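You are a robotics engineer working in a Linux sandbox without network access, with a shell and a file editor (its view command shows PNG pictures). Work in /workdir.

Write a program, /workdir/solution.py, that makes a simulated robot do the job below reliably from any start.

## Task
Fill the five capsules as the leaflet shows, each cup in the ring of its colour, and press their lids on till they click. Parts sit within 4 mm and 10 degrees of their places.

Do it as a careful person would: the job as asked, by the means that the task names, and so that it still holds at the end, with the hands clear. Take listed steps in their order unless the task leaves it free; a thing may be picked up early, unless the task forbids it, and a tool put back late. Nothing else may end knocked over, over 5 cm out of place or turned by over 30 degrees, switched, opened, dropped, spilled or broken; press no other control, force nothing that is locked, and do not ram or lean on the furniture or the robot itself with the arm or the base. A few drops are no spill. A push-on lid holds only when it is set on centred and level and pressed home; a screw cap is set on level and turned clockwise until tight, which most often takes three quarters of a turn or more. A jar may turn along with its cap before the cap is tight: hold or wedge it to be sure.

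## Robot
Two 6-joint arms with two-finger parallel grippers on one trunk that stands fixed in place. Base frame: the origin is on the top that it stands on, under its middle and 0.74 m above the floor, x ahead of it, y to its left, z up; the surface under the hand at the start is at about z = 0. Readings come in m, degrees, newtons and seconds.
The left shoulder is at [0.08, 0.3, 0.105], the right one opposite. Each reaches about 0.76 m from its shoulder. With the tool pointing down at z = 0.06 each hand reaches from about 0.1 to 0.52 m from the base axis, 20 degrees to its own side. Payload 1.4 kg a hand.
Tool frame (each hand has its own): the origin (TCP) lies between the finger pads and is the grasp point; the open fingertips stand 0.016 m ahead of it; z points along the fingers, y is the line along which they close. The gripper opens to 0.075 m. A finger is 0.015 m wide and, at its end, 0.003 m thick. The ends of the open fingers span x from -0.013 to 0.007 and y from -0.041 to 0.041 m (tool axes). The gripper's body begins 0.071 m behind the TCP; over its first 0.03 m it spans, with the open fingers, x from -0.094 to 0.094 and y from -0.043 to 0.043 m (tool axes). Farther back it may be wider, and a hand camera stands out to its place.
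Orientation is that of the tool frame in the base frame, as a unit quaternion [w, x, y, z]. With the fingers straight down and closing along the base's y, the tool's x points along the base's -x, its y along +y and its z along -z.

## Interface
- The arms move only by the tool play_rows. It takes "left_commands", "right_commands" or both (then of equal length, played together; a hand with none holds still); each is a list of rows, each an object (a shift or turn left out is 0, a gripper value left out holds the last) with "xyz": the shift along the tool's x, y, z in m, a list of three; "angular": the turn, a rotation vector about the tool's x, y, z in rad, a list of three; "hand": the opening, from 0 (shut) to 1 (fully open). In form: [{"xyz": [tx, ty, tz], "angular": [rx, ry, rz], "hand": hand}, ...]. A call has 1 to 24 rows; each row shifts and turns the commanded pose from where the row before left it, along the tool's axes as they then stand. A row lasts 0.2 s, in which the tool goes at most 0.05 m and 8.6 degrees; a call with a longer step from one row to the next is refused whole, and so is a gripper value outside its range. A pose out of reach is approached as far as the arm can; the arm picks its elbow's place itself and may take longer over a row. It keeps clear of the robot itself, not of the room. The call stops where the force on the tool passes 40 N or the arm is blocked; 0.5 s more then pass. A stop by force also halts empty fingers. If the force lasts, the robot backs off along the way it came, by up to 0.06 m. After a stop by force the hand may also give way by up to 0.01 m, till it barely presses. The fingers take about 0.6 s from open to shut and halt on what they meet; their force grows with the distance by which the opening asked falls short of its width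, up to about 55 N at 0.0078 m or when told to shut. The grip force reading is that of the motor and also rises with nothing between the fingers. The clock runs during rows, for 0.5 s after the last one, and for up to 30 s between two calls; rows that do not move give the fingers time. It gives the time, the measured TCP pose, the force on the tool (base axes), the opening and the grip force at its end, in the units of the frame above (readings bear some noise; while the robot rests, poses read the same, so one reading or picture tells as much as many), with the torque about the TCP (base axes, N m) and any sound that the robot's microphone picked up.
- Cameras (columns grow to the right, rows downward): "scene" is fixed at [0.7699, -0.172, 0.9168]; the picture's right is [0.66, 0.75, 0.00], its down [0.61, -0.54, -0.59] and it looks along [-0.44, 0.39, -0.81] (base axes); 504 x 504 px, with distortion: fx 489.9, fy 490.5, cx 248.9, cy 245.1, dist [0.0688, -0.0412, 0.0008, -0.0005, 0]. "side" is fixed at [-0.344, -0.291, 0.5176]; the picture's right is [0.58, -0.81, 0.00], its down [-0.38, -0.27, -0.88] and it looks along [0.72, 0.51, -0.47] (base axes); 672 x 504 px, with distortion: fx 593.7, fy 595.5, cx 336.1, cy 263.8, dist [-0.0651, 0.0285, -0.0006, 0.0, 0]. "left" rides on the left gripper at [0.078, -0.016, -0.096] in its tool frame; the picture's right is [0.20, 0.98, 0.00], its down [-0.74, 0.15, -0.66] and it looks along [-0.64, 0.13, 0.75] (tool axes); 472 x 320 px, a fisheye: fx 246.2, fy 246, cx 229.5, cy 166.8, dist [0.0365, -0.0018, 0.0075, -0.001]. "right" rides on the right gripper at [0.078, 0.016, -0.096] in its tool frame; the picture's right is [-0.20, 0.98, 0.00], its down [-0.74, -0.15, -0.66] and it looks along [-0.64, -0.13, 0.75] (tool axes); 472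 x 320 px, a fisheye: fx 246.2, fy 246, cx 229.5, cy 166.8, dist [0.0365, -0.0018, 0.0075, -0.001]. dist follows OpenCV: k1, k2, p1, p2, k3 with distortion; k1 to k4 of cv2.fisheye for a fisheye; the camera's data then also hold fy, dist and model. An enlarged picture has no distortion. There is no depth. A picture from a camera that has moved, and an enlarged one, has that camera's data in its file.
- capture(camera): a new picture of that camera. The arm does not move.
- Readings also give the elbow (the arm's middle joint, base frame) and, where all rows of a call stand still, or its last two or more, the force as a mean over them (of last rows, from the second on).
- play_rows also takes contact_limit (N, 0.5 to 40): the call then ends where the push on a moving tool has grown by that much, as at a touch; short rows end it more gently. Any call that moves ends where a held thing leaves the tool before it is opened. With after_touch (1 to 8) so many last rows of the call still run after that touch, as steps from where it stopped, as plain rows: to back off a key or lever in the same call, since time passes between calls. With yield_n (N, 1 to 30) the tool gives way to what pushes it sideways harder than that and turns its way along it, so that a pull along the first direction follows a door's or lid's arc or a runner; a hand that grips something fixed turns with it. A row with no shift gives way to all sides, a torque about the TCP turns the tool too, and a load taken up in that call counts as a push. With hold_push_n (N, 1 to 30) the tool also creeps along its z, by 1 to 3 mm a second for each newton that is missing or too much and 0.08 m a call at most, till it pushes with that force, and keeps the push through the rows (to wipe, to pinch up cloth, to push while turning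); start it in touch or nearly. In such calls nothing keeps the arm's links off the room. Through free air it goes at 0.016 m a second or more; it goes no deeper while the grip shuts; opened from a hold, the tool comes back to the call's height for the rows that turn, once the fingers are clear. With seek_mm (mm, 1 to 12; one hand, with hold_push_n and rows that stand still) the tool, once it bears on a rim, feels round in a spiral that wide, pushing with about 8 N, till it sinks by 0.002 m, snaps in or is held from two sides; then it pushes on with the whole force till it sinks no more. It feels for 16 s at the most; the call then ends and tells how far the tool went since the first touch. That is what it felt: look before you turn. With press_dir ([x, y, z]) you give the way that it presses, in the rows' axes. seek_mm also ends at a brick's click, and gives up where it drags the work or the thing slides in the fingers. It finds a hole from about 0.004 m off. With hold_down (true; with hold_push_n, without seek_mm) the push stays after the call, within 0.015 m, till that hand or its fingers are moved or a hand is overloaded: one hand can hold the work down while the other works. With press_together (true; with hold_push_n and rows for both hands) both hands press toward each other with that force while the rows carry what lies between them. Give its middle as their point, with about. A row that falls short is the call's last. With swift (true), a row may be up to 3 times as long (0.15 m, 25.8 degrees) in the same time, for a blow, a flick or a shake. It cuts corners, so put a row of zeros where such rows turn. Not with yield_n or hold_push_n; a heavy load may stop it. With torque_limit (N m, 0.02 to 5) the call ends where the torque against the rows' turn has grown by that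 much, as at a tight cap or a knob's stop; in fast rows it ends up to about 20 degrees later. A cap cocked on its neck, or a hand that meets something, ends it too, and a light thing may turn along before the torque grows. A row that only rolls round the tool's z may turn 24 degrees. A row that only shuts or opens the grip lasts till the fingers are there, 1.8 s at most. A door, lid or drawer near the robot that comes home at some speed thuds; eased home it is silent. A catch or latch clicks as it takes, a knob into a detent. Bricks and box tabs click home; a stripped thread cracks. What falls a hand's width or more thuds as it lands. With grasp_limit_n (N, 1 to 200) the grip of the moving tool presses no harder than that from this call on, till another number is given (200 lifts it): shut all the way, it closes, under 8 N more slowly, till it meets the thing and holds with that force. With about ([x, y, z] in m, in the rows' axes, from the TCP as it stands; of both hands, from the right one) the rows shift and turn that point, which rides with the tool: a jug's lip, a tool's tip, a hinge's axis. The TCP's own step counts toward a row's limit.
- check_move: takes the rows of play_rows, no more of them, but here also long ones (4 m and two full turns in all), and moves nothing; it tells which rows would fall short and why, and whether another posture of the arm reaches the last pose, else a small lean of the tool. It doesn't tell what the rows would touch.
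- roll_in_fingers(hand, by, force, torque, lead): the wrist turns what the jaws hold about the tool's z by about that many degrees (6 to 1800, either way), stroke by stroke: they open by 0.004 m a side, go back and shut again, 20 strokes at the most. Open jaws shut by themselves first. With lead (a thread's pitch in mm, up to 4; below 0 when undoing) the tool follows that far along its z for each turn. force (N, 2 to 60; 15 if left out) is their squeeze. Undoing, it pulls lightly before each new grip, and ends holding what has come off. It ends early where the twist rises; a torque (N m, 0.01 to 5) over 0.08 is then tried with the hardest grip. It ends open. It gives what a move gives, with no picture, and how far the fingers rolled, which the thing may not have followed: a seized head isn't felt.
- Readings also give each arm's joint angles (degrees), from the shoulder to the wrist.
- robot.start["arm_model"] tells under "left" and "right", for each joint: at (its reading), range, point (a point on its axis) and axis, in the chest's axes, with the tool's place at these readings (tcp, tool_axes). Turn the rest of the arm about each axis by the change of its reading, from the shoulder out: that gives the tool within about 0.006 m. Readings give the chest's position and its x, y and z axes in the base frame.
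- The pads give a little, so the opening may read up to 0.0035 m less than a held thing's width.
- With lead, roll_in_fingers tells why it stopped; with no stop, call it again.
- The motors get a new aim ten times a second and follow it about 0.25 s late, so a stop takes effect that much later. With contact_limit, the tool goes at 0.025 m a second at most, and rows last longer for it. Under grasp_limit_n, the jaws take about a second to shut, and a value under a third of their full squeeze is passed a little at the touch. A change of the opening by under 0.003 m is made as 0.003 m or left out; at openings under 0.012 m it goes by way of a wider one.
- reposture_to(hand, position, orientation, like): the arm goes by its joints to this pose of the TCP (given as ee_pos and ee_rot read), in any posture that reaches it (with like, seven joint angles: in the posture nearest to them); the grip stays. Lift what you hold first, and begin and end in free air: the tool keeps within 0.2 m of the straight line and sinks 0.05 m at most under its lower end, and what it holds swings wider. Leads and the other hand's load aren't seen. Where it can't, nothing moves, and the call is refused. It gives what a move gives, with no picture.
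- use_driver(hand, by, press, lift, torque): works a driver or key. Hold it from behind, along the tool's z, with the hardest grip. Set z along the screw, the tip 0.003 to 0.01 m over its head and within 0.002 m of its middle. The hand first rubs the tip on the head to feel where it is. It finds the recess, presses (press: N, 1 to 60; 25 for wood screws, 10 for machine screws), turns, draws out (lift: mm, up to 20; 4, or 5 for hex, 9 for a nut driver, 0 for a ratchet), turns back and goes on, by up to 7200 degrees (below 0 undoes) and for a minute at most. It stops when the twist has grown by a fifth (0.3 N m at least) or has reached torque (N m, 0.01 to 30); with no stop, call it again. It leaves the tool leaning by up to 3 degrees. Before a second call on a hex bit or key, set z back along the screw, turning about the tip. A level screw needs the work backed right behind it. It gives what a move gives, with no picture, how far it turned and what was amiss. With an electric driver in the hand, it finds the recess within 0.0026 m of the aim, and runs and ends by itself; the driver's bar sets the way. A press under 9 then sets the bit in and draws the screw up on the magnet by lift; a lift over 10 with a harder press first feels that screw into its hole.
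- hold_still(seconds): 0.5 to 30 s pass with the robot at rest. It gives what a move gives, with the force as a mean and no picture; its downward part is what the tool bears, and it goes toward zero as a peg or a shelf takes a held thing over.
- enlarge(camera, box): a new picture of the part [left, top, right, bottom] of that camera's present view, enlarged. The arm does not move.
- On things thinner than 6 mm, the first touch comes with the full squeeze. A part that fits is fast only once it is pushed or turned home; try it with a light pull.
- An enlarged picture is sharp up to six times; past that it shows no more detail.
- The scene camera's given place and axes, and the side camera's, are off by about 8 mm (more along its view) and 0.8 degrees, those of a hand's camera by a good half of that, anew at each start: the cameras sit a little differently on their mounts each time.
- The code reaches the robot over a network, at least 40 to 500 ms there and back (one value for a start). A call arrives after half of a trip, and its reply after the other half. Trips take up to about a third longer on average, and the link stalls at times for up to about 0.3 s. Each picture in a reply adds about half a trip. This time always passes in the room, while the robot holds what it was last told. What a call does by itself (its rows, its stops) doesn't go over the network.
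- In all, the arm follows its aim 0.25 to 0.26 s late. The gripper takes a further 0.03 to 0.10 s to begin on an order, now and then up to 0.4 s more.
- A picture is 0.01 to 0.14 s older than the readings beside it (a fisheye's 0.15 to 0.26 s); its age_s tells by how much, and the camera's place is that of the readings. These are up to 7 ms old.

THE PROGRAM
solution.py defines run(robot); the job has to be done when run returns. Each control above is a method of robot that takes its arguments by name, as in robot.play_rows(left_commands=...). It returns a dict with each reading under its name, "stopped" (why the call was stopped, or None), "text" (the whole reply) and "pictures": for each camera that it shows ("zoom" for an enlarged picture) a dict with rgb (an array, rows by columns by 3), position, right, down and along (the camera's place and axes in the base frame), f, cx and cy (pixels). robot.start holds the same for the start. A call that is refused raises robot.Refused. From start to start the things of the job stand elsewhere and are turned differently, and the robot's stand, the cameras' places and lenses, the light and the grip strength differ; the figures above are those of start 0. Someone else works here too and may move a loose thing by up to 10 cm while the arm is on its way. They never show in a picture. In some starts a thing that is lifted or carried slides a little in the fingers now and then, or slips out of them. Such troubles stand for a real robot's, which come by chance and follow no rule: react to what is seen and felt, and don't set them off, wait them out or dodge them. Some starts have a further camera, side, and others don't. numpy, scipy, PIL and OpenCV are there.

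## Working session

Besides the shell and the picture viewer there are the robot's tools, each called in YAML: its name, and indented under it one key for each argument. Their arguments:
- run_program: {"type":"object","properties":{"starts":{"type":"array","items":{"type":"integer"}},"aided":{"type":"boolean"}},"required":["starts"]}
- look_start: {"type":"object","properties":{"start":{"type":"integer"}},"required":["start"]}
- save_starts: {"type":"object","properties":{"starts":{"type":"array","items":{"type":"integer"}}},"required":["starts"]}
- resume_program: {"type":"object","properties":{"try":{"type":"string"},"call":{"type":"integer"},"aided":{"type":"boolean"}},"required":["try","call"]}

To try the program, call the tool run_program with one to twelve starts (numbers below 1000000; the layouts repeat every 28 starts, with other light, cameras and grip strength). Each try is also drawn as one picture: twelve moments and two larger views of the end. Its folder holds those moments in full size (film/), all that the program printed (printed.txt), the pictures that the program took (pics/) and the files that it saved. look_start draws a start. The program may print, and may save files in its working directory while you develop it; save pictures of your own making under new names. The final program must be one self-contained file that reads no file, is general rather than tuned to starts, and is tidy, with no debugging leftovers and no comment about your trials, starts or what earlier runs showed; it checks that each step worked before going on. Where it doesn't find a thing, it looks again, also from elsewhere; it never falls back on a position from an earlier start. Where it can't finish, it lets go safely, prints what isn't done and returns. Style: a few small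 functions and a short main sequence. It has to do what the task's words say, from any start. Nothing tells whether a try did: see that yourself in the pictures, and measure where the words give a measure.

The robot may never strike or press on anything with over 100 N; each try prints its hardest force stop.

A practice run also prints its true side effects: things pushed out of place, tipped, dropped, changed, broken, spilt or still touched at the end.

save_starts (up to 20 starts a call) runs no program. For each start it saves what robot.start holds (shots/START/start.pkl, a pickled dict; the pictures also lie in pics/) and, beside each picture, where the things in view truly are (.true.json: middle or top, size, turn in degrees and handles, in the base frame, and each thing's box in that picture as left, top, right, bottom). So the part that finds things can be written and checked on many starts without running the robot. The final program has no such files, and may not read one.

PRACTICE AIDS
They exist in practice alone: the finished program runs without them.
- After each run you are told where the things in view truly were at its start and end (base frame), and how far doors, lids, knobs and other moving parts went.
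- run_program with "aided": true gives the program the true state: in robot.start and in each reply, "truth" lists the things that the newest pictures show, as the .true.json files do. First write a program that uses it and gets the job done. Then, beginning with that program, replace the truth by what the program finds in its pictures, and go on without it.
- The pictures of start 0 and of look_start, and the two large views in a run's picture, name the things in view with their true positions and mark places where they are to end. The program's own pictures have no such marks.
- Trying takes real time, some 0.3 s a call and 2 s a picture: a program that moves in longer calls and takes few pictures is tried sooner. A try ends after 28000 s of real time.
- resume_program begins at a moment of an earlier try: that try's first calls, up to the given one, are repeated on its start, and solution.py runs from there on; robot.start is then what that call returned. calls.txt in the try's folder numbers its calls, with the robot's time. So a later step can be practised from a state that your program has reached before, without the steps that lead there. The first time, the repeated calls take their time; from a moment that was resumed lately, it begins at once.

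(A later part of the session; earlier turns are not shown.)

```bash
cd /workdir; cat p2_arm.py main.py dev.py dbg.py
```

```text
# ---------------------------------------------------------------- the arm

def hand_axes(heading, tilt):
    """Fingers down, leaning by tilt towards the heading; the camera is on the side away from it."""
    return about_z(heading) @ turn([0, -np.radians(tilt), 0]) @ np.diag([-1., 1, -1])


def likeness(poses, others):
    a, b = (np.array([np.r_[p[:3, 3] / 0.35, p[:3, :3].ravel() / 2.5] for p in group]) for group in (poses, others))
    return np.exp(-((a[:, None] - b) ** 2).sum(2))


class Arm:
    """The left arm, moved in the frame of the fitted parts; it learns how far its readings are off that frame."""
    JOINTS = [0, 1, 3, 4, 5, 6]
    STICTION = np.radians([0.47, 1.35, 1.1, 1.1, 1.05, 0.8])    # by which each joint trails its command
    SCATTER = np.radians([0.15, 0.15, 0.22, 0.15, 0.13, 0.13])  # with which it comes to rest
    STIFFNESS = np.array([80, 80, 80, 10, 10, 10])            # N m per rad
    SLACK = np.radians([5, 5, 39, 5, 5, 8])                   # kept from the joints' ends and a stretched elbow

    def __init__(self, robot):
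        model, chest = robot.start['arm_model']['left'], np.array(robot.start['chest position'])
        self.robot, self.reading = robot, robot.start
        self.rest = np.radians(model['at'])[self.JOINTS]
        self.limits = np.radians(model['range'])[self.JOINTS].T
        self.points = np.array(model['point'])[self.JOINTS] + chest
        self.axes = np.array([axis / np.linalg.norm(axis) for axis in np.array(model['axis'])[self.JOINTS]])
        self.rest_pose = pose_of(model['tcp'] + chest, turn(turn_of(np.array(model['tool_axes']).T)))
        self.command = self.goal = self.read_pose()
        self.lag, self.sag = self.STICTION.copy(), np.zeros(6)
        self.backlash, self.slop = np.zeros(6), np.zeros(6)   # the gears' play, and where in it each joint stands
        self.seen_at, self.errors, self.weights = [], [], None

    def read_pose(self):
        w, x, y, z = self.reading['left_ee_rot']
        return pose_of(self.reading['left_ee_pos'], Rotation.from_quat([x, y, z, w]).as_matrix())

    def motors(self):
        return self.inverse(self.read_pose(), np.radians(self.reading['left_joint angles'])[self.JOINTS])[0]

    def joints(self):
        return self.motors() + self.slop

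    def with_slop(self, read_pose):
        return nudged(read_pose, self.forward(self.motors())[1] @ self.slop)

    @property
    def pose(self):
        return nudged(self.with_slop(self.read_pose()), self.error_at(self.goal))

    @property
    def opening(self):
        return self.reading['left_opening']

    def learn(self, true_pose):
        self.goal = true_pose
        self.seen_at.append(true_pose)
        self.errors.append(difference(true_pose, self.with_slop(self.read_pose())))
        kernel = 1 + likeness(self.seen_at, self.seen_at)
        self.weights = np.linalg.solve(kernel + 0.02 * np.eye(len(kernel)), self.errors)

    def error_at(self, pose):
        """A smooth fit to all errors seen so far, which passes through the last one."""
        if not self.errors:
            return np.zeros(6)
        alike = likeness([pose, self.seen_at[-1]], self.seen_at)
        there, last = (1 + alike) @ self.weights
        return there + (self.errors[-1] - last) * alike[0, -1] ** 6

    def as_read(self, pose):
        return nudged(pose, -self.error_at(pose))

    def forward(self, joints):
        """The tool's pose and its Jacobian."""
        chain, axes, points = np.eye(4), [], []
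        for axis, point, angle in zip(self.axes, self.points, joints - self.rest):
            axes.append(chain[:3, :3] @ axis)
            points.append(placed(chain, point))
            chain = chain @ nudged(np.eye(4), np.r_[0, 0, 0, axis * angle], point)
        pose = chain @ self.rest_pose
        return pose, np.c_[np.cross(axes, pose[:3, 3] - points), axes].T

    def inverse(self, pose, joints):
        """The joints that come nearest to a pose, and by how much they miss it."""
        scale = np.array([1, 1, 1, 0.2, 0.2, 0.2])
        for _ in range(30):
            reached, jacobian = self.forward(joints)
            miss, jacobian = difference(pose, reached) * scale, jacobian * scale[:, None]
            if np.linalg.norm(miss) < 1e-5:
                break
            step = np.linalg.solve(jacobian.T @ jacobian + 1e-5 * np.eye(6), jacobian.T @ miss)
            joints = np.clip(joints + step * min(1, 0.4 / np.abs(step).max()), *self.limits)
        return joints, np.linalg.norm(miss)

    def reaches(self, pose):
        joints, miss = self.inverse(self.as_read(pose), self.rest)
        slack = np.minimum(joints - self.limits[0], self.limits[1] - joints)
        return miss < MM and np.all(slack > self.SLACK)

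    def azimuth(self, position):
        return bearing(position - self.points[0])

    def within_reach(self, pose):
        """The pose, leant outward as far as the arm needs to get there."""
        axis = about_z(self.azimuth(pose[:3, 3])) @ [0, -1, 0]
        for lean in range(0, 40, 3):
            leant = nudged(pose, np.r_[0, 0, 0, axis * np.radians(lean)])
            if self.reaches(leant):
                return leant
        raise Trouble('that is out of reach')

    def play(self, commands, **options):
        """Take the commanded pose through these poses, then let the arm come to rest."""
        rows = []
        for command in commands:
            step = difference(command, self.command)
            count = steps_for(step, 0.045, 8)
            for _ in range(count):
                shift, angular = step.reshape(2, 3) @ self.command[:3, :3] / count
                rows.append({'xyz': shift.tolist(), 'angular': angular.tolist()})
                self.command = nudged(self.command, step / count)
        for first in range(0, len(rows), 24):
            self.reading = self.robot.play_rows(left_commands=rows[first:first + 24], **options)
            if self.reading['stopped']:
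                reason = self.reading['stopped']
                self.anchor()
                raise Trouble(reason)

    def anchor(self):
        """Make the place where the arm stands its commanded one; rows alone let the command drift."""
        self.command = self.forward(self.motors() + self.sag)[0]
        self.reading = self.robot.reposture_to(
            hand='left', position=self.command[:3, 3].tolist(), like=self.reading['left_joint angles'],
            orientation=np.roll(Rotation.from_matrix(self.command[:3, :3]).as_quat(), 1).tolist())

    def follow(self, path, free=True):
        """Go through these joint angles, commanding each joint ahead by as much as it trails, then slacken."""
        start, way, commands = self.joints(), np.zeros(6), []
        for joints, after in zip([start] + path, path):
            way = np.where(np.abs(after - joints) > np.radians(0.02), np.sign(after - joints), way)
            commands += [] if commands else [joints + 0.7 * way * self.lag]
            commands.append(after + way * (self.lag + self.backlash / 2))
        commands += [commands[-1], commands[-1], path[-1]]
        self.play([self.forward(np.clip(joints + self.sag, *self.limits))[0] for joints in commands])
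        linked = start if len(path) == 1 else path[-1] - way * np.minimum(np.abs(path[-1] - path[-3:][0]), 0.02)
        self.slop = np.clip(linked - self.motors(), -self.backlash / 2, self.backlash / 2)
        if free:
            short = np.clip(path[-1] + way * self.backlash / 2 - self.motors(), -0.015, 0.015) * np.abs(way)
            self.sag += 0.15 * short
            self.lag = np.clip(self.lag + 0.1 * short * way, self.STICTION / 2, self.STICTION * 2)

    def go(self, *goals, pace=0.03, free=True):
        """Move along straight lines; free is false if the hand may meet something."""
        path, here = [self.joints()], self.with_slop(self.read_pose())
        for goal in goals:
            step = difference(self.as_read(goal), here)
            count = steps_for(step, pace, 6)
            for share in [*np.arange(1, count) / count, *([1 - 0.3 / count] if goal is goals[-1] else []), 1]:
                path.append(self.inverse(nudged(here, step * share), path[-1])[0])
            here = nudged(here, step)
        self.goal = goals[-1]
        self.follow(path[1:], free)

    def trim(self, goal, free=True):
        """A small move; joints that would add more scatter than they mend are left where they stick."""
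        joints, miss = self.joints(), weighed(goal, difference(goal, self.pose))
        jacobian, options = weighed(goal, self.forward(joints)[1]), []
        for used in itertools.product((0, 1), repeat=6):
            step = np.linalg.lstsq(jacobian * used, miss, rcond=1e-6)[0]
            scatter = np.sum((jacobian * self.SCATTER * used) ** 2)
            options.append((np.sum((jacobian @ step - miss) ** 2) + scatter, step))
        self.goal = goal
        step = min(options, key=lambda option: option[0])[1]
        count = steps_for(miss * (1, 1, 1, 0, 0, 0), 0.003, 1)
        if step.any():
            self.follow([joints + step * (k + 1) / count for k in range(count)], free)

    def settle(self, goal, tolerance):
        """Go to a pose near by, and trim till the readings say that the arm is there."""
        if distance(goal, self.pose) > 5 * MM:
            self.go(goal, pace=0.01)
        for _ in range(4):
            if distance(goal, self.pose) > tolerance:
                self.trim(goal)

    def press(self, pose, point, forces):
        """Stand at a pose and bear straight down on a point, with one of these forces after the other."""
        joints = self.inverse(self.as_read(pose), self.joints())[0]
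        torque = self.forward(joints)[1].T @ np.r_[0, 0, -1, np.cross(point - pose[:3, 3], [0, 0, -1])]
        lead = self.sag + np.sign(torque) * self.lag * (0, 1, 1, 0, 0, 0)
        self.goal = pose
        self.play([self.forward(joints + lead + torque * force / self.STIFFNESS)[0] for force in forces])

    def grip(self, opening, force=20):
        rows = [{'hand': float(min(opening / FULL_OPENING, 1))}, {}]
        self.reading = self.robot.play_rows(left_commands=rows, grasp_limit_n=force)


def steps_for(step, shift, degrees):
    return max(1, int(np.ceil(max(np.linalg.norm(step[:3]) / shift, np.degrees(np.linalg.norm(step[3:])) / degrees))))


def weighed(tool, step):
    """A step of the tool as a shift at the fingertips, its height and its turn counting less."""
    shift = step[:3] + np.cross(step[3:], 0.02 * tool[:3, 2], axis=0)
    return np.diag([1, 1, 0.6, 0.03, 0.03, 0.02]) @ np.concatenate([shift, step[3:]])


def distance(tool, other):
    return np.linalg.norm(weighed(tool, difference(tool, other)))
def run(robot):
    cell=Cell(Spy(robot));truth(cell)
    cell.calibrate();cell.survey();dump(cell);save(cell,'survey');print(np.degrees(cell.arm.backlash).round(2).tolist())
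    job(cell)
def job(cell):
    colours=sorted(LEAFLET,key=lambda c:-size(*cell.rings[c].position-cell.arm.points[0]))
    for step,done in((set_cup,lambda c:cell.cups[c].settled),(put_toy,lambda c:cell.toys[c].settled),(close_capsule,lambda c:False)):
        for c in list(colours):
            if done(c): continue
            ok=attempt(cell,step,c);truth(cell);save(cell,'%s %s %s'%(step.__name__,c,ok))
            if not ok:
                colours.remove(c)
                if cell.held: return
    cell.travel(cell.around_shoulder(30,.13));truth(cell)
    verdict(cell)

# ================= dev harness
import pickle, os, time
np.set_printoptions(precision=1,suppress=True,linewidth=200)
U=np.array([1e3]*3+[57.3]*3)
class Spy:
    def __init__(s,robot): s.__dict__.update(r=robot,n=0,last=None)
    def __getattr__(s,k):
        f=getattr(s.r,k)
        if k in('start','Refused'): return f
        def g(**a):
            s.n+=1;r=f(**a)
            with open('log.pkl','ab') as o: pickle.dump((s.n,k,a,{q:x for q,x in r.items() if q!='pictures'}),o)
            if k=='enlarge': s.zoom=r['pictures']['zoom']
            if r.get('truth'): s.truth=r['truth']
            if k not in('enlarge','capture'):
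                s.last=r
                extra=[l for l in r['text'].split('\n') if not l.startswith(('left_','right_','chest','time','left joints','right joints'))]
                if r['stopped'] or any(w in r['text'].lower() for w in('sound','click','thud','heard')): print('  [%d] TEXT'%s.n,extra)
            return r
        return g
_look=Cell.look
def look(s,*a,**k):
    t0=time.process_time();goal=s.arm.goal;pre=s.arm.pose;was={t:t.pose is not None for t in s.things}
    st=state(s);v=_look(s,*a,**k);n=s.robot.n
    pickle.dump((st,{k:x for k,x in s.arm.reading.items() if k!='pictures'},s.robot.zoom),open('look%03d.pkl'%n,'wb'))
    inv=s.seen_in(v)
    print(' [%d] look %.1fs miss'%(n,time.process_time()-t0),difference(goal,s.arm.pose)*U,'jump',difference(s.arm.pose,pre)*U,
      ('hold %s m%.2f'%(np.r_[s.hold[:3,3]*1e3,(s.held.pose[:2,2])*57.3],s.held.match) if s.held else ''),
      ' '.join(('+' if t.pose is not None else '-')+t.name for t in s.things if was[t]!=(t.pose is not None)),
      ' '.join('%s?%.2f'%(t.name,t.match) for t in inv if t.match<.45 and t.shown>.4))
    cv2.imwrite('L%03d.jpg'%n,overlay(v,s.standing()+([s.held] if s.held else []))[...,::-1])
    return v
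Cell.look=look
_grip=Arm.grip
def grip(s,o,*a):
    _grip(s,o,*a);print(' [%d] grip %.1f -> %.1f mm, %.1f N'%(s.robot.n,o*1e3,s.opening*1e3,s.reading['left_grip_force']))
Arm.grip=grip
def state(cell):
    return pickle.dumps(dict(cell={k:v for k,v in cell.__dict__.items() if k not in('robot','arm','things','rings','cups','toys','lids','held','lid_of')},lid_of={c:cell.things.index(l) for c,l in cell.lid_of.items()},arm={k:v for k,v in cell.arm.__dict__.items() if k not in('reading','robot')},
      things=[{k:v for k,v in t.__dict__.items() if k!='shape'} for t in cell.things],held=cell.things.index(cell.held) if cell.held else None))
def save(cell,tag):
    open('state%03d.pkl'%cell.robot.n,'wb').write(state(cell))
    print('== %s: call %d, t=%.0f'%(tag,cell.robot.n,cell.arm.reading['time']))
def build(st):
    d=pickle.loads(st)
    class R: start=pickle.load(open('/workdir/shots/1/start.pkl','rb'))
    cell=Cell(R);cell.__dict__.update(d['cell']);cell.arm.__dict__.update(d['arm'])
    for t,e in zip(cell.things,d['things']): t.__dict__.update(e)
    cell.lid_of={c:cell.things[i] for c,i in d.get('lid_of',{}).items()}
    cell.held=None if d['held'] is None else cell.things[d['held']]
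    return cell
def restore(robot,run,n):
    cell=build(open('/workdir/runs/%s/state%03d.pkl'%(run,n),'rb').read())
    cell.robot=cell.arm.robot=Spy(robot);cell.robot.n=n
    cell.arm.reading=cell.robot.hold_still(seconds=0.5)
    if cell.arm.lag.ndim>1: cell.arm.lag=Arm.STICTION.copy();cell.arm.sag=np.zeros(6);cell.arm.anchor()
    return cell
def dump(cell):
    if cell.rings['green'].pose is None: return
    R=about_z(cell.holder_yaw());o=cell.rings['pink'].position-R@[0,.032,0]
    print('MAP yaw %.1f'%cell.holder_yaw(),'; '.join('%s %s'%(t.name,'?' if t.pose is None else str(((t.position-o)@R)[:2]*1e3)+(' %.0f'%wrapped(yaw_of(t.pose)-cell.holder_yaw()) if t.shape.symmetry else '')) for t in cell.things))

_trim=Arm.trim
def trim(s,goal,*a,**k):
    b=difference(goal,s.pose)*U;_trim(s,goal,*a,**k)
    if VERBOSE: print('      trim',b[:3],'->',difference(goal,s.pose)*U)
Arm.trim=trim
VERBOSE=False

def true(cell,name):
    t=cell.robot.capture(camera='scene')['truth'];t=t['things'] if isinstance(t,dict) else t
    t=[x for x in t if name in x['name']]
    if not t:
        t=cell.robot.capture(camera='left')['truth'];t=t['things'] if isinstance(t,dict) else t;t=[x for x in t if name in x['name']]
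    return np.array([*np.array(t[0]['centre'])*1e3,t[0]['yaw'],t[0]['tilt']]) if t else np.full(5,np.nan)

def truth(cell,names=None,tag=''):
    r=cell.robot.capture(camera='scene');t=r.get('truth')
    if not t: return
    t=t['things'] if isinstance(t,dict) else t
    old=getattr(cell.robot,'_t',None) if False else TRUE.get('t')
    key=lambda x:(x['name'],tuple(x['centre']),round(x['yaw']),x['tilt'])
    seen=TRUE.setdefault('seen',set());new=[x for x in t if key(x) not in seen];first=not seen;seen.update(map(key,t))
    if not first: print('   TRUE',tag,'; '.join('%s %s y%.0f t%s'%(x['name'].replace(' capsule',''),np.array(x['centre'])*1e3,x['yaw'],x['tilt']) for x in new))
TRUE={}
_inspect=Cell.inspect
def inspect(s,t,goal):
    r=_inspect(s,t,goal);print('   inspect',t.name,r,'m%.2f s%.2f'%(t.match,t.shown));return r
Cell.inspect=inspect
_recover=Cell.recover
def recover(s):
    print('TROUBLE call',s.robot.n,'held',s.held and s.held.name,'tool',s.arm.pose[:3,3]*1e3,'opening',s.arm.opening)
    save(s,'trouble');_recover(s);truth(s,tag='after trouble')
Cell.recover=recover
def verdict(cell):
    t=cell.robot.capture(camera='scene').get('truth')
    if not t: return
    t=t['things'] if isinstance(t,dict) else t
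    print('END',' '.join('%s%s'%(x['name'].replace(' capsule','').replace(' ','_'),(np.array(x['centre'])*1e3).astype(int).tolist()) for x in t if 'lid' in x['name']).replace(', ',','))
_release=Cell.release
def release(s,gap,pose):
    t=s.held;est=difference(t.pose,pose)*U
    T=getattr(s.robot,'truth',None) if 'truth' in s.robot.__dict__ else None
    if T:
        T=T['things'] if isinstance(T,dict) else T
        T=[x for x in T if t.name.split()[-1] in x['name'] and t.name.split()[0] in x['name']]
        T=sorted(T,key=lambda x:-x['centre'][2])[:1]
    print('   release',t.name,'est',est,'true',['%s y%.0f t%s'%(np.array(x['centre'])*1e3,x['yaw'],x['tilt']) for x in T or []])
    _release(s,gap,pose)
Cell.release=release
def overlay(view, things, rgb=None):
    I=np.clip(255*view.image**.75,0,255).astype(np.uint8).copy()
    things=[t for t in things if t.pose is not None and in_view(view,t)]
    near=Scenery(view,things)
    for t in things:
        for e,P,n in outline(view,t,near):
            for u in view.project(P): cv2.circle(I,tuple(u.round().astype(int)),1,(0,255,255),-1)
        u=view.project(t.position); cv2.putText(I,'%d'%(100*t.match),tuple(u.round().astype(int)),0,0.45,(0,0,0),3); cv2.putText(I,'%d'%(100*t.match),tuple(u.round().astype(int)),0,0.45,(255,255,255),1)
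    cv2.drawContours(I,cv2.findContours(np.uint8(view.hand<1),cv2.RETR_LIST,cv2.CHAIN_APPROX_SIMPLE)[0],-1,(255,0,255),1)
    return I
```

```bash
cd /workdir; sed -n 1,420p p3_job.py
```

```text
# ---------------------------------------------------------------- finding the parts

CLOSE_BOX, WIDE_BOX, FINGER_BOX = [101, 0, 361, 260], [76, 0, 396, 320], [131, 50, 331, 250]
SIDE_BOXES = [[11, 0, 271, 260], [191, 0, 451, 260]]
TRAVEL_HEIGHT = 0.13
GRIP_FORCE = 15


def standing_doubt(shift, yaw):
    return doubt_of((shift, shift, 0.01), (0.01, 0.01, yaw))


class Cell:
    """The arm, its camera and what is known of the parts."""

    def __init__(self, robot):
        self.robot, self.arm = robot, Arm(robot)
        self.rings = {colour: Thing(f'{colour} ring', colour, SHAPES['ring'], PLATE) for colour in LEAFLET}
        self.cups = {colour: Thing(f'{colour} cup', colour, SHAPES['cup']) for colour in LEAFLET}
        self.toys = {colour: Thing(toy, TOY_COLOURS[toy], SHAPES[toy]) for colour, toy in LEAFLET.items()}
        self.lids = [Thing('lid', 'white', SHAPES['lid']) for _ in LEAFLET]
        self.things = [*self.rings.values(), *self.cups.values(), *self.lids, *self.toys.values()]
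        self.doubt = block_diag(*[FIXED] * len(self.things), doubt_of((1, 1, 15), (5, 5, 1)))   # the camera comes last
        self.lid_of, self.spots, self.looked_from = {}, [], self.arm.pose
        self.held = self.hold = self.white = self.mount = None

    def shot(self, box):
        return self.robot.enlarge(camera='left', box=box)['pictures']['zoom']

    def around_shoulder(self, azimuth, height):
        centre = self.arm.points[0] * (1, 1, 0)
        return pose_of(centre + about_z(azimuth) @ (0.3, 0, height), hand_axes(azimuth, 0))

    def calibrate(self):
        """Find the camera's colour cast, and its place on the hand by the outline of the fingers."""
        for azimuth in (30, 45, 15):
            self.arm.go(self.around_shoulder(azimuth, 0.12))
            shot = self.shot(FINGER_BOX)
            self.white = white_of(shot['rgb'])
            view = View(shot, self.white)
            view.pose = np.linalg.inv(self.arm.read_pose()) @ view.pose
            tips = Thing('fingertips', 'dark', Shape(finger_shape(self.arm.opening).parts[::3], 0, 0), pose=np.eye(4))
            fit(view, [tips], block_diag(FIXED, doubt_of(8, 0.5)), [], (60, 60, 40, 40, 20, 20, 10, 10, 6, 4, 3, 3))
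            self.mount = view.pose
            if tips.match > 0.75:
                return
        raise Trouble("the fingers can't be made out in the hand camera")

    def view(self, box):
        """A new picture, with the camera where it is expected."""
        view = View(self.shot(box), self.white)
        view.pose = self.arm.pose @ self.mount
        view.hand = self.fingers_in(view)
        if self.held:
            self.held.pose = self.tool_of(view) @ self.hold
            view.hand = np.minimum(view.hand, distance_map(view, self.held, 0, 5))
        return view

    def tool_of(self, view):
        return view.pose @ np.linalg.inv(self.mount)

    def fingers_in(self, view):
        return distance_map(view, Thing('fingers', 'dark', finger_shape(self.arm.opening), pose=self.tool_of(view)), 0, 4)

    def standing(self):
        """The things whose place is known, but for the held one and the toys that are in their cups."""
        return [thing for thing in self.things
                if thing.pose is not None and thing is not self.held and not (thing.settled and thing.shape.drop)]

    def seen_in(self, view):
        return [thing for thing in self.standing() if in_view(view, thing)]

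    def holder_yaw(self):
        left, right = self.rings['green'].pose, self.rings['blue'].pose
        return 0 if left is None or right is None else bearing(right[:3, 3] - left[:3, 3])

    def slots(self, *things):
        """The rows that things have in the covariance; None stands for the camera."""
        return np.concatenate([6 * [*self.things, None].index(thing) + np.arange(6) for thing in things])

    def loosen(self, doubt, *things):
        self.doubt[np.ix_(self.slots(*things), self.slots(*things))] += doubt

    def note(self, thing, doubt, support=None):
        """A thing has a new place: it shares the errors of its support, and has some of its own."""
        for side in (self.doubt, self.doubt.T):
            side[self.slots(thing)] = side[self.slots(support)] if support else 0
        self.loosen(doubt, thing)

    def loosen_holder(self):
        """The holder may have slid, with all that is in it."""
        group = [thing for thing in self.standing() if thing.settled]
        offsets = [thing.position - group[0].position for thing in group]
        ways = np.vstack([[(1, 0, -y), (0, 1, x), (0, 0, 0), (0, 0, 0), (0, 0, 0), (0, 0, 1)] for x, y, _ in offsets])
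        ways = ways * (1.5 * MM, 1.5 * MM, np.radians(0.7))
        self.loosen(ways @ ways.T, *group)

    def look(self, box=CLOSE_BOX, refit_held=True):
        """Take a picture and bring the hand's pose and those of the parts in view up to date."""
        view = self.view(box)
        moved = difference(self.arm.pose, self.looked_from)
        stray = 0.15 + 0.25 * np.sqrt(size(*moved[:3]) / MM + 3 * np.degrees(size(*moved[3:])))
        self.loosen(doubt_of(stray * np.array([1, 1, 0.6]), stray / 4), None)
        for thing in self.seen_in(view):
            self.loosen(FIXED if thing.shape is SHAPES['ring'] and thing.settled else standing_doubt(0.1, 2), thing)
        registered = self.register(view, (2 + 3 * stray) * MM) or self.register(view, 0.04, True)
        if self.search_doubtful(view):
            registered |= self.register(view, 2 * MM)
        if registered:
            self.arm.learn(self.tool_of(view))
        self.looked_from = self.arm.pose
        if self.held:
            self.held.pose = self.tool_of(view) @ self.hold
            if not self.grips(self.held):
                raise Trouble(f'the {self.held.name} has slipped out')
            if refit_held:
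                self.follow_held(view)
        return view

    def register(self, view, reach, astray=False):
        """Fit the camera and the known things to a picture together, and keep that if it fits well."""
        things, seen = self.standing(), self.seen_in(view)
        if len(seen) < 1 + astray:
            return False
        block = np.ix_(*[self.slots(*things, None)] * 2)
        before, doubt = [(item, item.pose) for item in [view] + things], self.doubt[block]
        doubt[-6:, -6:] += astray * doubt_of(15, 2)
        shift = -best_shift(view, seen, Scenery(view, seen), reach)
        doubt = fit(view, things, doubt, seen, (16, 12, 8, 6, 4, 3, 3), shift)
        agreeing = [thing for thing in seen if thing.match > 0.4 and thing.shown > 0.2]
        if len(agreeing) > astray and sum(t.shown for t in agreeing) > 0.45 * sum(t.shown for t in seen):
            self.doubt[block] = (doubt + doubt.T) / 2
            return True
        for item, pose in before:
            item.pose = pose
        return False

    def search_doubtful(self, view):
        """Search the picture for the things that are missing or don't fit it well; tells whether any was found."""
        doubtful = {thing: (thing.pose, thing.cover) for thing in self.seen_in(view)
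                    if not thing.settled and thing.shown > 0.6 and thing.match < 0.45}
        for thing in doubtful:
            thing.pose = None
        found, board = False, board_in(view)
        for thing in self.things:
            if thing.pose is None and not thing.settled:
                search(view, thing, self.seen_in(view), board, self.holder_yaw())
                if thing.pose is not None:
                    self.note(thing, standing_doubt(10, 20))
                    found = True
                elif thing in doubtful and doubtful[thing][1] > 0.6:
                    thing.pose, thing.match = doubtful[thing][0], 0
                    self.loosen(standing_doubt(2, 10), thing)
            if thing.pose is not None and thing.floor == BOARD and self.under_holder(thing.position):
                thing.pose = None
        return found

    def under_holder(self, position):
        return any(size(*(ring.position - position)[:2]) < 0.05 for ring in self.rings.values() if ring.pose is not None)

    def follow_held(self, view):
        """Refit the held thing, which may have slid down or swivelled; a picture tells little of its distance."""
        thing, tool, view.hand = self.held, self.tool_of(view), self.fingers_in(view)
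        behind = [other for other in self.seen_in(view) if distance_to(view, other) > distance_to(view, thing)]
        for shift, angle, needed in (((0.1, 0.5, 1), (0.3, 0.7, 0.3), 0.45), ((1.5, 1, 5), (1, 15, 1), 0.6)):
            doubt = block_diag(doubt_of(shift, angle, about_z(yaw_of(tool))), FIXED)
            fit(view, [thing], doubt, behind, (14, 10, 6, 4, 3, 3))
            if thing.match > needed:
                self.hold = np.linalg.inv(tool) @ thing.pose
                return
            thing.pose = tool @ self.hold

    def find_board(self):
        """Points along the middle of the board, from a sweep of wide pictures."""
        ground = np.stack(np.meshgrid(np.arange(-0.1, 0.8, 0.005), np.arange(-0.45, 0.9, 0.005), [BOARD]), -1)[:, :, 0]
        wood = np.zeros(ground.shape[:2], bool)
        for azimuth in (10, -30, -70):
            self.arm.go(self.around_shoulder(azimuth, 0.16))
            view = self.view(WIDE_BOX)
            wood |= (sample(view.masks['wood'], view.project(ground)) > 0.5) & (view.local(ground)[..., 2] > 0.05)
        count, labels, stats, _ = cv2.connectedComponentsWithStats(np.uint8(wood))
        if count < 2:
            raise Trouble("the board isn't in sight")
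        points = ground[labels == 1 + stats[1:, cv2.CC_STAT_AREA].argmax()]
        middle = points.mean(0)
        axis = np.linalg.svd(points - middle, full_matrices=False)[2][0]
        first, last = np.percentile((points - middle) @ axis, [8, 92])
        spots = [middle + axis * along for along in np.linspace(first, last, int((last - first) / 0.11) + 2)]
        self.spots = sorted(spots, key=self.arm.azimuth)

    def look_at(self, spot, outward=0, boxes=(WIDE_BOX,)):
        shoulder, heading = self.arm.points[0] * (1, 1, 0), self.arm.azimuth(spot)
        radius = np.clip(np.linalg.norm((spot - shoulder)[:2]) + outward, 0.22, 0.51)
        position = shoulder + about_z(heading) @ (radius, 0, TRAVEL_HEIGHT)
        self.arm.go(self.arm.within_reach(pose_of(position, hand_axes(heading, 5))))
        for box in boxes:
            self.look(box)

    def measure_backlash(self):
        """Come to one pose from both sides and see how the hand's true place differs."""
        arm = self.arm
        joints, loose = arm.joints(), [0, 3, 4, 5]
        for side in (1, -1):
            arm.follow([joints + np.radians(side * offset) for offset in (1, 2, 2, 1, 0.4, 0)])
            self.look()
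        scale = np.array([1, 1, 1, 0.3, 0.3, 0.3])
        jacobian, gap = arm.forward(joints)[1] * scale[:, None], (arm.errors[-2] - arm.errors[-1]) * scale
        arm.backlash[loose] = np.clip(np.linalg.lstsq(jacobian[:, loose], gap)[0], 0, np.radians(0.8))

    def survey(self):
        """Find the holder, which sets the frame for all else, then the loose parts."""
        self.find_board()
        self.look_at(self.spots[len(self.spots) // 2], -0.02)
        for ring in self.rings.values():
            self.locate(ring)
        middle = np.mean([ring.position for ring in self.rings.values()], axis=0)
        for outward in (-0.03, 0):
            self.look_at(middle, outward, [CLOSE_BOX])
        self.measure_backlash()
        for ring in self.rings.values():
            ring.settled = True
        self.find_board()
        nearest = int(np.argmin([size(*spot - middle) for spot in self.spots]))
        for spot in self.spots[nearest::-1] + self.spots[nearest:]:
            self.look_at(spot, -0.015)

    def locate(self, thing):
        """Look along the board, beginning near by, and then beside it, till the thing's place is known."""
        for outward, boxes in ((-0.015, [WIDE_BOX]), (-0.06, SIDE_BOXES), (0.04, SIDE_BOXES)):
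            here = self.arm.pose[:3, 3]
            for spot in sorted(self.spots, key=lambda spot: np.linalg.norm(spot - here)):
                if thing.pose is not None:
                    return
                self.look_at(spot, outward, boxes)
        if thing.pose is None:
            raise Trouble(f"the {thing.name} can't be found")

    def inspect(self, thing, goal):
        """Look at a thing that was just let go; returns the step from its goal to it, in mm and degrees."""
        view = self.look()
        thing.pose = goal
        known = self.seen_in(view)
        if thing.shape.drop:
            position = goal[:3, 3] + best_shift(view, [thing], Scenery(view, known), 0.009)
            best_fit(view, thing, turned_poses(thing, position, yaw_of(goal)), doubt_of((3, 3, 0.3), (0.3, 0.3, 15)), known, 0.4)
        else:
            best_fit(view, thing, [goal], doubt_of((2, 2, 1), (6, 6, 1)), known, 0.2)
        if thing.match < 0.4:
            thing.pose, thing.floor = None, BOARD
        step = difference(thing.place, goal)
        return np.r_[step[:3] / MM, np.degrees(step[3:])]

    # ------------------------------------------------------------ handling

    def clearance(self, tool, opening, apart_from):
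        """The least gap between the fingers or the camera at this pose and the things that stand around."""
        side = opening / MM / 2
        fingers = [(x, y * (side + thick), 16 - up) for y in (-1, 1)
                   for up, back, thick in ((0, -5, 3), (12, -15, 5), (24, -25, 7)) for x in (7, back / 2, back)]
        points = placed(tool, np.array(fingers + [(94, y, -80) for y in (-40, -16, 10)]) * MM)
        gaps = [np.maximum(np.linalg.norm((points - thing.position)[:, :2], axis=1) - thing.shape.radius * MM,
                           points[:, 2] - thing.position[2] - thing.shape.height * MM).min()
                for thing in self.standing() if thing is not apart_from]
        return min(gaps + [1])

    def plan_grasp(self, thing, goal):
        """The tool's pose in the thing's frame: within reach at both ends, clear of neighbours, facing outward."""
        shape, options = thing.shape, []
        for heading in shape.headings:
            for tilt in range(12 if shape.radius > 20 else 20, 44, 3):
                axes = hand_axes(heading, tilt)
                grasp = pose_of((shape.grip - axes @ (0.8, 0, 16)) * MM, axes)
                off = abs(wrapped(yaw_of(thing.place) + heading - self.arm.azimuth(thing.position)))
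                gap = self.clearance(thing.place @ grasp, open_width(thing), thing)
                options.append((off / 8 + tilt + 4 * max(0, 7 - gap / MM), grasp))
        for _, grasp in sorted(options, key=lambda option: option[0]):
            ends = [thing.place @ grasp] + ([goal @ grasp] if shape.symmetry else [])
            if all(self.arm.reaches(raised(end, up)) for end in ends for up in (0.025, 0)):
                return grasp
        raise Trouble(f"the {thing.name} can't be reached")

    def travel(self, target, height=TRAVEL_HEIGHT):
        """Up, across and to above a pose."""
        self.arm.anchor()
        here = self.arm.pose
        stops = [here] if np.linalg.norm(difference(target, here)[:2]) > 0.02 and here[2, 3] < height - 0.015 else []
        self.arm.go(*[self.arm.within_reach(raised(pose, height - pose[2, 3])) for pose in stops + [target]])

    def steer(self, target, tolerance, looks=3, refit_held=True):
        """Go to a pose given as a function of what is seen, looking and correcting till the hand is there."""
        for _ in range(looks):
            aim = target()
            self.arm.settle(aim, tolerance)
            self.look(refit_held=refit_held)
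            if distance(target(), aim) > 12 * MM:
                raise Trouble('a part has moved')
            if distance(target(), self.arm.pose) < 1.3 * tolerance:
                break

    def pick(self, thing, goal):
        if self.held is thing:
            return
        self.locate(thing)
        self.arm.grip(open_width(thing))
        self.travel(thing.place @ self.plan_grasp(thing, goal()))
        view = self.look()
        if thing.shape.symmetry and thing.shown > 0.6:
            poses = turned_poses(thing, thing.position, self.holder_yaw())
            best_fit(view, thing, poses, standing_doubt(3, 20), self.seen_in(view), 0.5)
            self.loosen(standing_doubt(0.3, 5), thing)
        grasp = self.plan_grasp(thing, goal())
        if np.linalg.norm(weighed(thing.place, difference(thing.place @ grasp, self.arm.pose))[[0, 1, 5]]) > 20 * MM:
            self.travel(thing.place @ grasp)
            self.look()
        above = (thing.shape.height - thing.shape.grip[2] + 8) * MM
        self.steer(lambda: raised(thing.place @ grasp, above), 2 * MM)
        self.steer(lambda: thing.place @ grasp, 1.2 * MM)
        self.arm.grip(0, GRIP_FORCE)
        if not self.grips(thing):
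            raise Trouble(f"the fingers didn't get hold of the {thing.name}")
        self.take(thing)

    def take(self, thing):
        """The fingers have shut on a thing, which squares and centres it; see how they hold it before it is lifted."""
        heading = yaw_of(self.arm.pose)
        turned = wrapped(heading - yaw_of(thing.place), 360 / len(thing.shape.headings))
        thing.pose = expected = pose_of(thing.position, about_z(yaw_of(thing.place) + turned))
        self.loosen(doubt_of((0.5, 1.5, 0.01), (0.01, 0.01, 1), about_z(heading)), thing)
        self.look()
        if thing.pose is None or distance(thing.pose, expected) > 4 * MM:
            thing.pose = expected
        self.held, self.hold = thing, np.linalg.inv(self.arm.pose) @ thing.pose

    def grips(self, thing):
        return -8 < self.arm.opening / MM - thing.shape.width < 3

    def carry(self, goal, above, tolerance):
        """Bring the held thing to stand over its goal; returns the function that gives the tool's pose there."""
        def tool(height):
            pose = goal()
            if not self.held.shape.symmetry:
                heading = self.arm.azimuth(pose[:3, 3]) + 180 - yaw_of(np.linalg.inv(self.hold))
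                pose = pose_of(pose[:3, 3], about_z(heading))
            return raised(pose, height) @ np.linalg.inv(self.hold)
        self.travel(tool(0))
        self.look()
        self.steer(lambda: tool(above), tolerance, 4)
        return tool

    def release(self, gap, pose, support):
        """Ease the grip first, since a tight one kicks the thing as it opens."""
        for force in (6, 3, 1):
            self.arm.grip(0, force)
        self.arm.grip(self.arm.opening + gap, 1)
        self.rest_on(self.held, pose, support)
        self.held = None
        self.loosen_holder()

    def rest_on(self, thing, pose, support):
        thing.floor, thing.pose = pose[2, 3], pose
        self.note(thing, standing_doubt(0.4, 5), support)

    def rise(self, height, pace=0.012):
        self.arm.go(self.arm.within_reach(raised(self.arm.pose, height)), pace=pace)

    def recover(self):
        """After a trouble: see whether the fingers still hold something, and get clear of the parts."""
        if self.held and not self.grips(self.held):
            self.held.pose, self.held.floor, self.held = None, BOARD, None
        if not self.held:
            self.arm.grip(min(self.arm.opening + 0.008, FULL_OPENING))
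        self.travel(self.arm.pose)
        self.look()


def open_width(thing):
    return (thing.shape.width + 11) * MM


def size(*parts):
    return float(np.linalg.norm(parts))


# ---------------------------------------------------------------- the leaflet's steps

def set_cup(cell, colour):
    cup, ring, arm = cell.cups[colour], cell.rings[colour], cell.arm

    def goal():
        return pose_of(ring.position)
    cell.pick(cup, goal)
    tool = cell.carry(goal, 0.012, 1 * MM)
    arm.go(tool(0.003), pace=0.004, free=False)
    arm.press(tool(0), ring.position, [0, 1, 1, 1])
    arm.anchor()
    cell.release(0.009, goal(), ring)
    cell.rise(0.035)
    x, y, z, roll, pitch, _ = cell.inspect(cup, goal())
    if size(x, y) > 3 or z > 3 or size(roll, pitch) > 7:
        raise Trouble(f"the {cup.name} isn't down in its ring")
    cell.rest_on(cup, goal(), ring)
    cup.settled = True


def put_toy(cell, colour):
    toy, cup, arm = cell.toys[colour], cell.cups[colour], cell.arm

    def goal():
        yaw = yaw_of(toy.place)
        yaw += wrapped(cell.holder_yaw() - yaw, toy.shape.symmetry) if toy.shape.symmetry else 0
        return pose_of(cup.position + (0, 0, CUP_FLOOR), about_z(yaw))
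    cell.pick(toy, goal)
    tool = cell.carry(goal, 0.03, 1 * MM)
    arm.go(tool(toy.shape.drop * MM), pace=0.004, free=False)
    cell.look(refit_held=False)
    if size(*(toy.position - cup.position)[:2]) > 1.3 * MM:
        level = arm.pose[2, 3]
        cell.steer(lambda: raised(tool(0), level - tool(0)[2, 3]), 1 * MM, 2, refit_held=False)
```

```bash
cd /workdir; sed -n 421,900p p3_job.py
```

```text
    place = goal()
    cell.release(0.0035, place, cup)
    toy.settled = True
    cell.rise(0.009, 0.004)
    arm.grip(arm.opening - 0.005)
    cell.rise(0.025)
    azimuth = arm.azimuth(cup.position)
    arm.go(arm.within_reach(pose_of(cup.position + about_z(azimuth) @ [0.035, 0, 0.09], hand_axes(azimuth, 0))))
    try:
        x, y, _, _, _, turned = cell.inspect(toy, place)
        if size(x, y) > 3.5 or abs(turned) > 8:
            print(f'the {toy.name} is {size(x, y):.1f} mm and {turned:.0f} degrees off')
    except Trouble as trouble:
        print(trouble)


def set_lid(cell, lid, cup):
    arm = cell.arm

    def goal():
        return pose_of(cup.position + (0, 0, LID_SEAT))
    cell.pick(lid, goal)
    tool = cell.carry(goal, 0.010, 0.7 * MM)
    arm.go(tool(0.003), pace=0.004, free=False)
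    arm.press(tool(0), goal()[:3, 3], [0, 1, 1, 1])
    arm.anchor()
    cell.look()
    x, y, z = (lid.position - goal()[:3, 3]) / MM
    print('   lid before release', np.array([x, y, z]), tilt_of(lid.pose).round(1))
    if size(x, y) > 2 or z > 4:
        raise Trouble(f"the lid doesn't go down on the {cup.name}")
    cell.release(0.009, goal(), cup)
    cell.rise(0.035)
    x, y, z, roll, pitch, _ = cell.inspect(lid, goal())
    if size(x, y) > 2.5 or size(roll, pitch) > 5:
        raise Trouble(f"the lid doesn't sit level on the {cup.name}")
    cell.rest_on(lid, goal(), cup)
    lid.settled = True


def press_lid(cell, lid, cup):
    arm, top = cell.arm, lid.position + (0, 0, lid.shape.height * MM)
    axes = hand_axes(arm.azimuth(top), 3)

    def on_top(height):
        return pose_of(top + (0, 0, height) - axes @ (0.0008, 0, 0.016), axes)
    arm.grip(0)
    cell.steer(lambda: on_top(0.008), 1.2 * MM)
    arm.go(on_top(0.002), pace=0.004, free=False)
    for force in (8, 14, 18, 21, 25, 29, 34):
        arm.press(on_top(0), top, np.linspace(0 if force == 8 else force - 3, force, 3).tolist() + [force] * 2)
        snapped = 'heard' in arm.reading['text']
        if snapped:
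            break
    arm.press(on_top(0), top, np.linspace(force, 0, 6))
    arm.anchor()
    cell.rise(0.03)
    if not snapped:
        raise Trouble(f"the lid didn't click on the {cup.name}")


def close_capsule(cell, colour):
    cup = cell.cups[colour]
    if colour not in cell.lid_of:
        spare = [lid for lid in cell.lids if lid not in cell.lid_of.values()]
        cell.lid_of[colour] = max(spare, key=lambda lid: 0 if lid.pose is None else size(*lid.position - cup.position))
    lid = cell.lid_of[colour]
    if not lid.settled:
        set_lid(cell, lid, cup)
    press_lid(cell, lid, cup)


def attempt(cell, step, colour):
    for _ in range(4):
        try:
            step(cell, colour)
            return True
        except Trouble as trouble:
            print(f'{step.__name__} {colour}: {trouble}')
            cell.recover()
    return False
```

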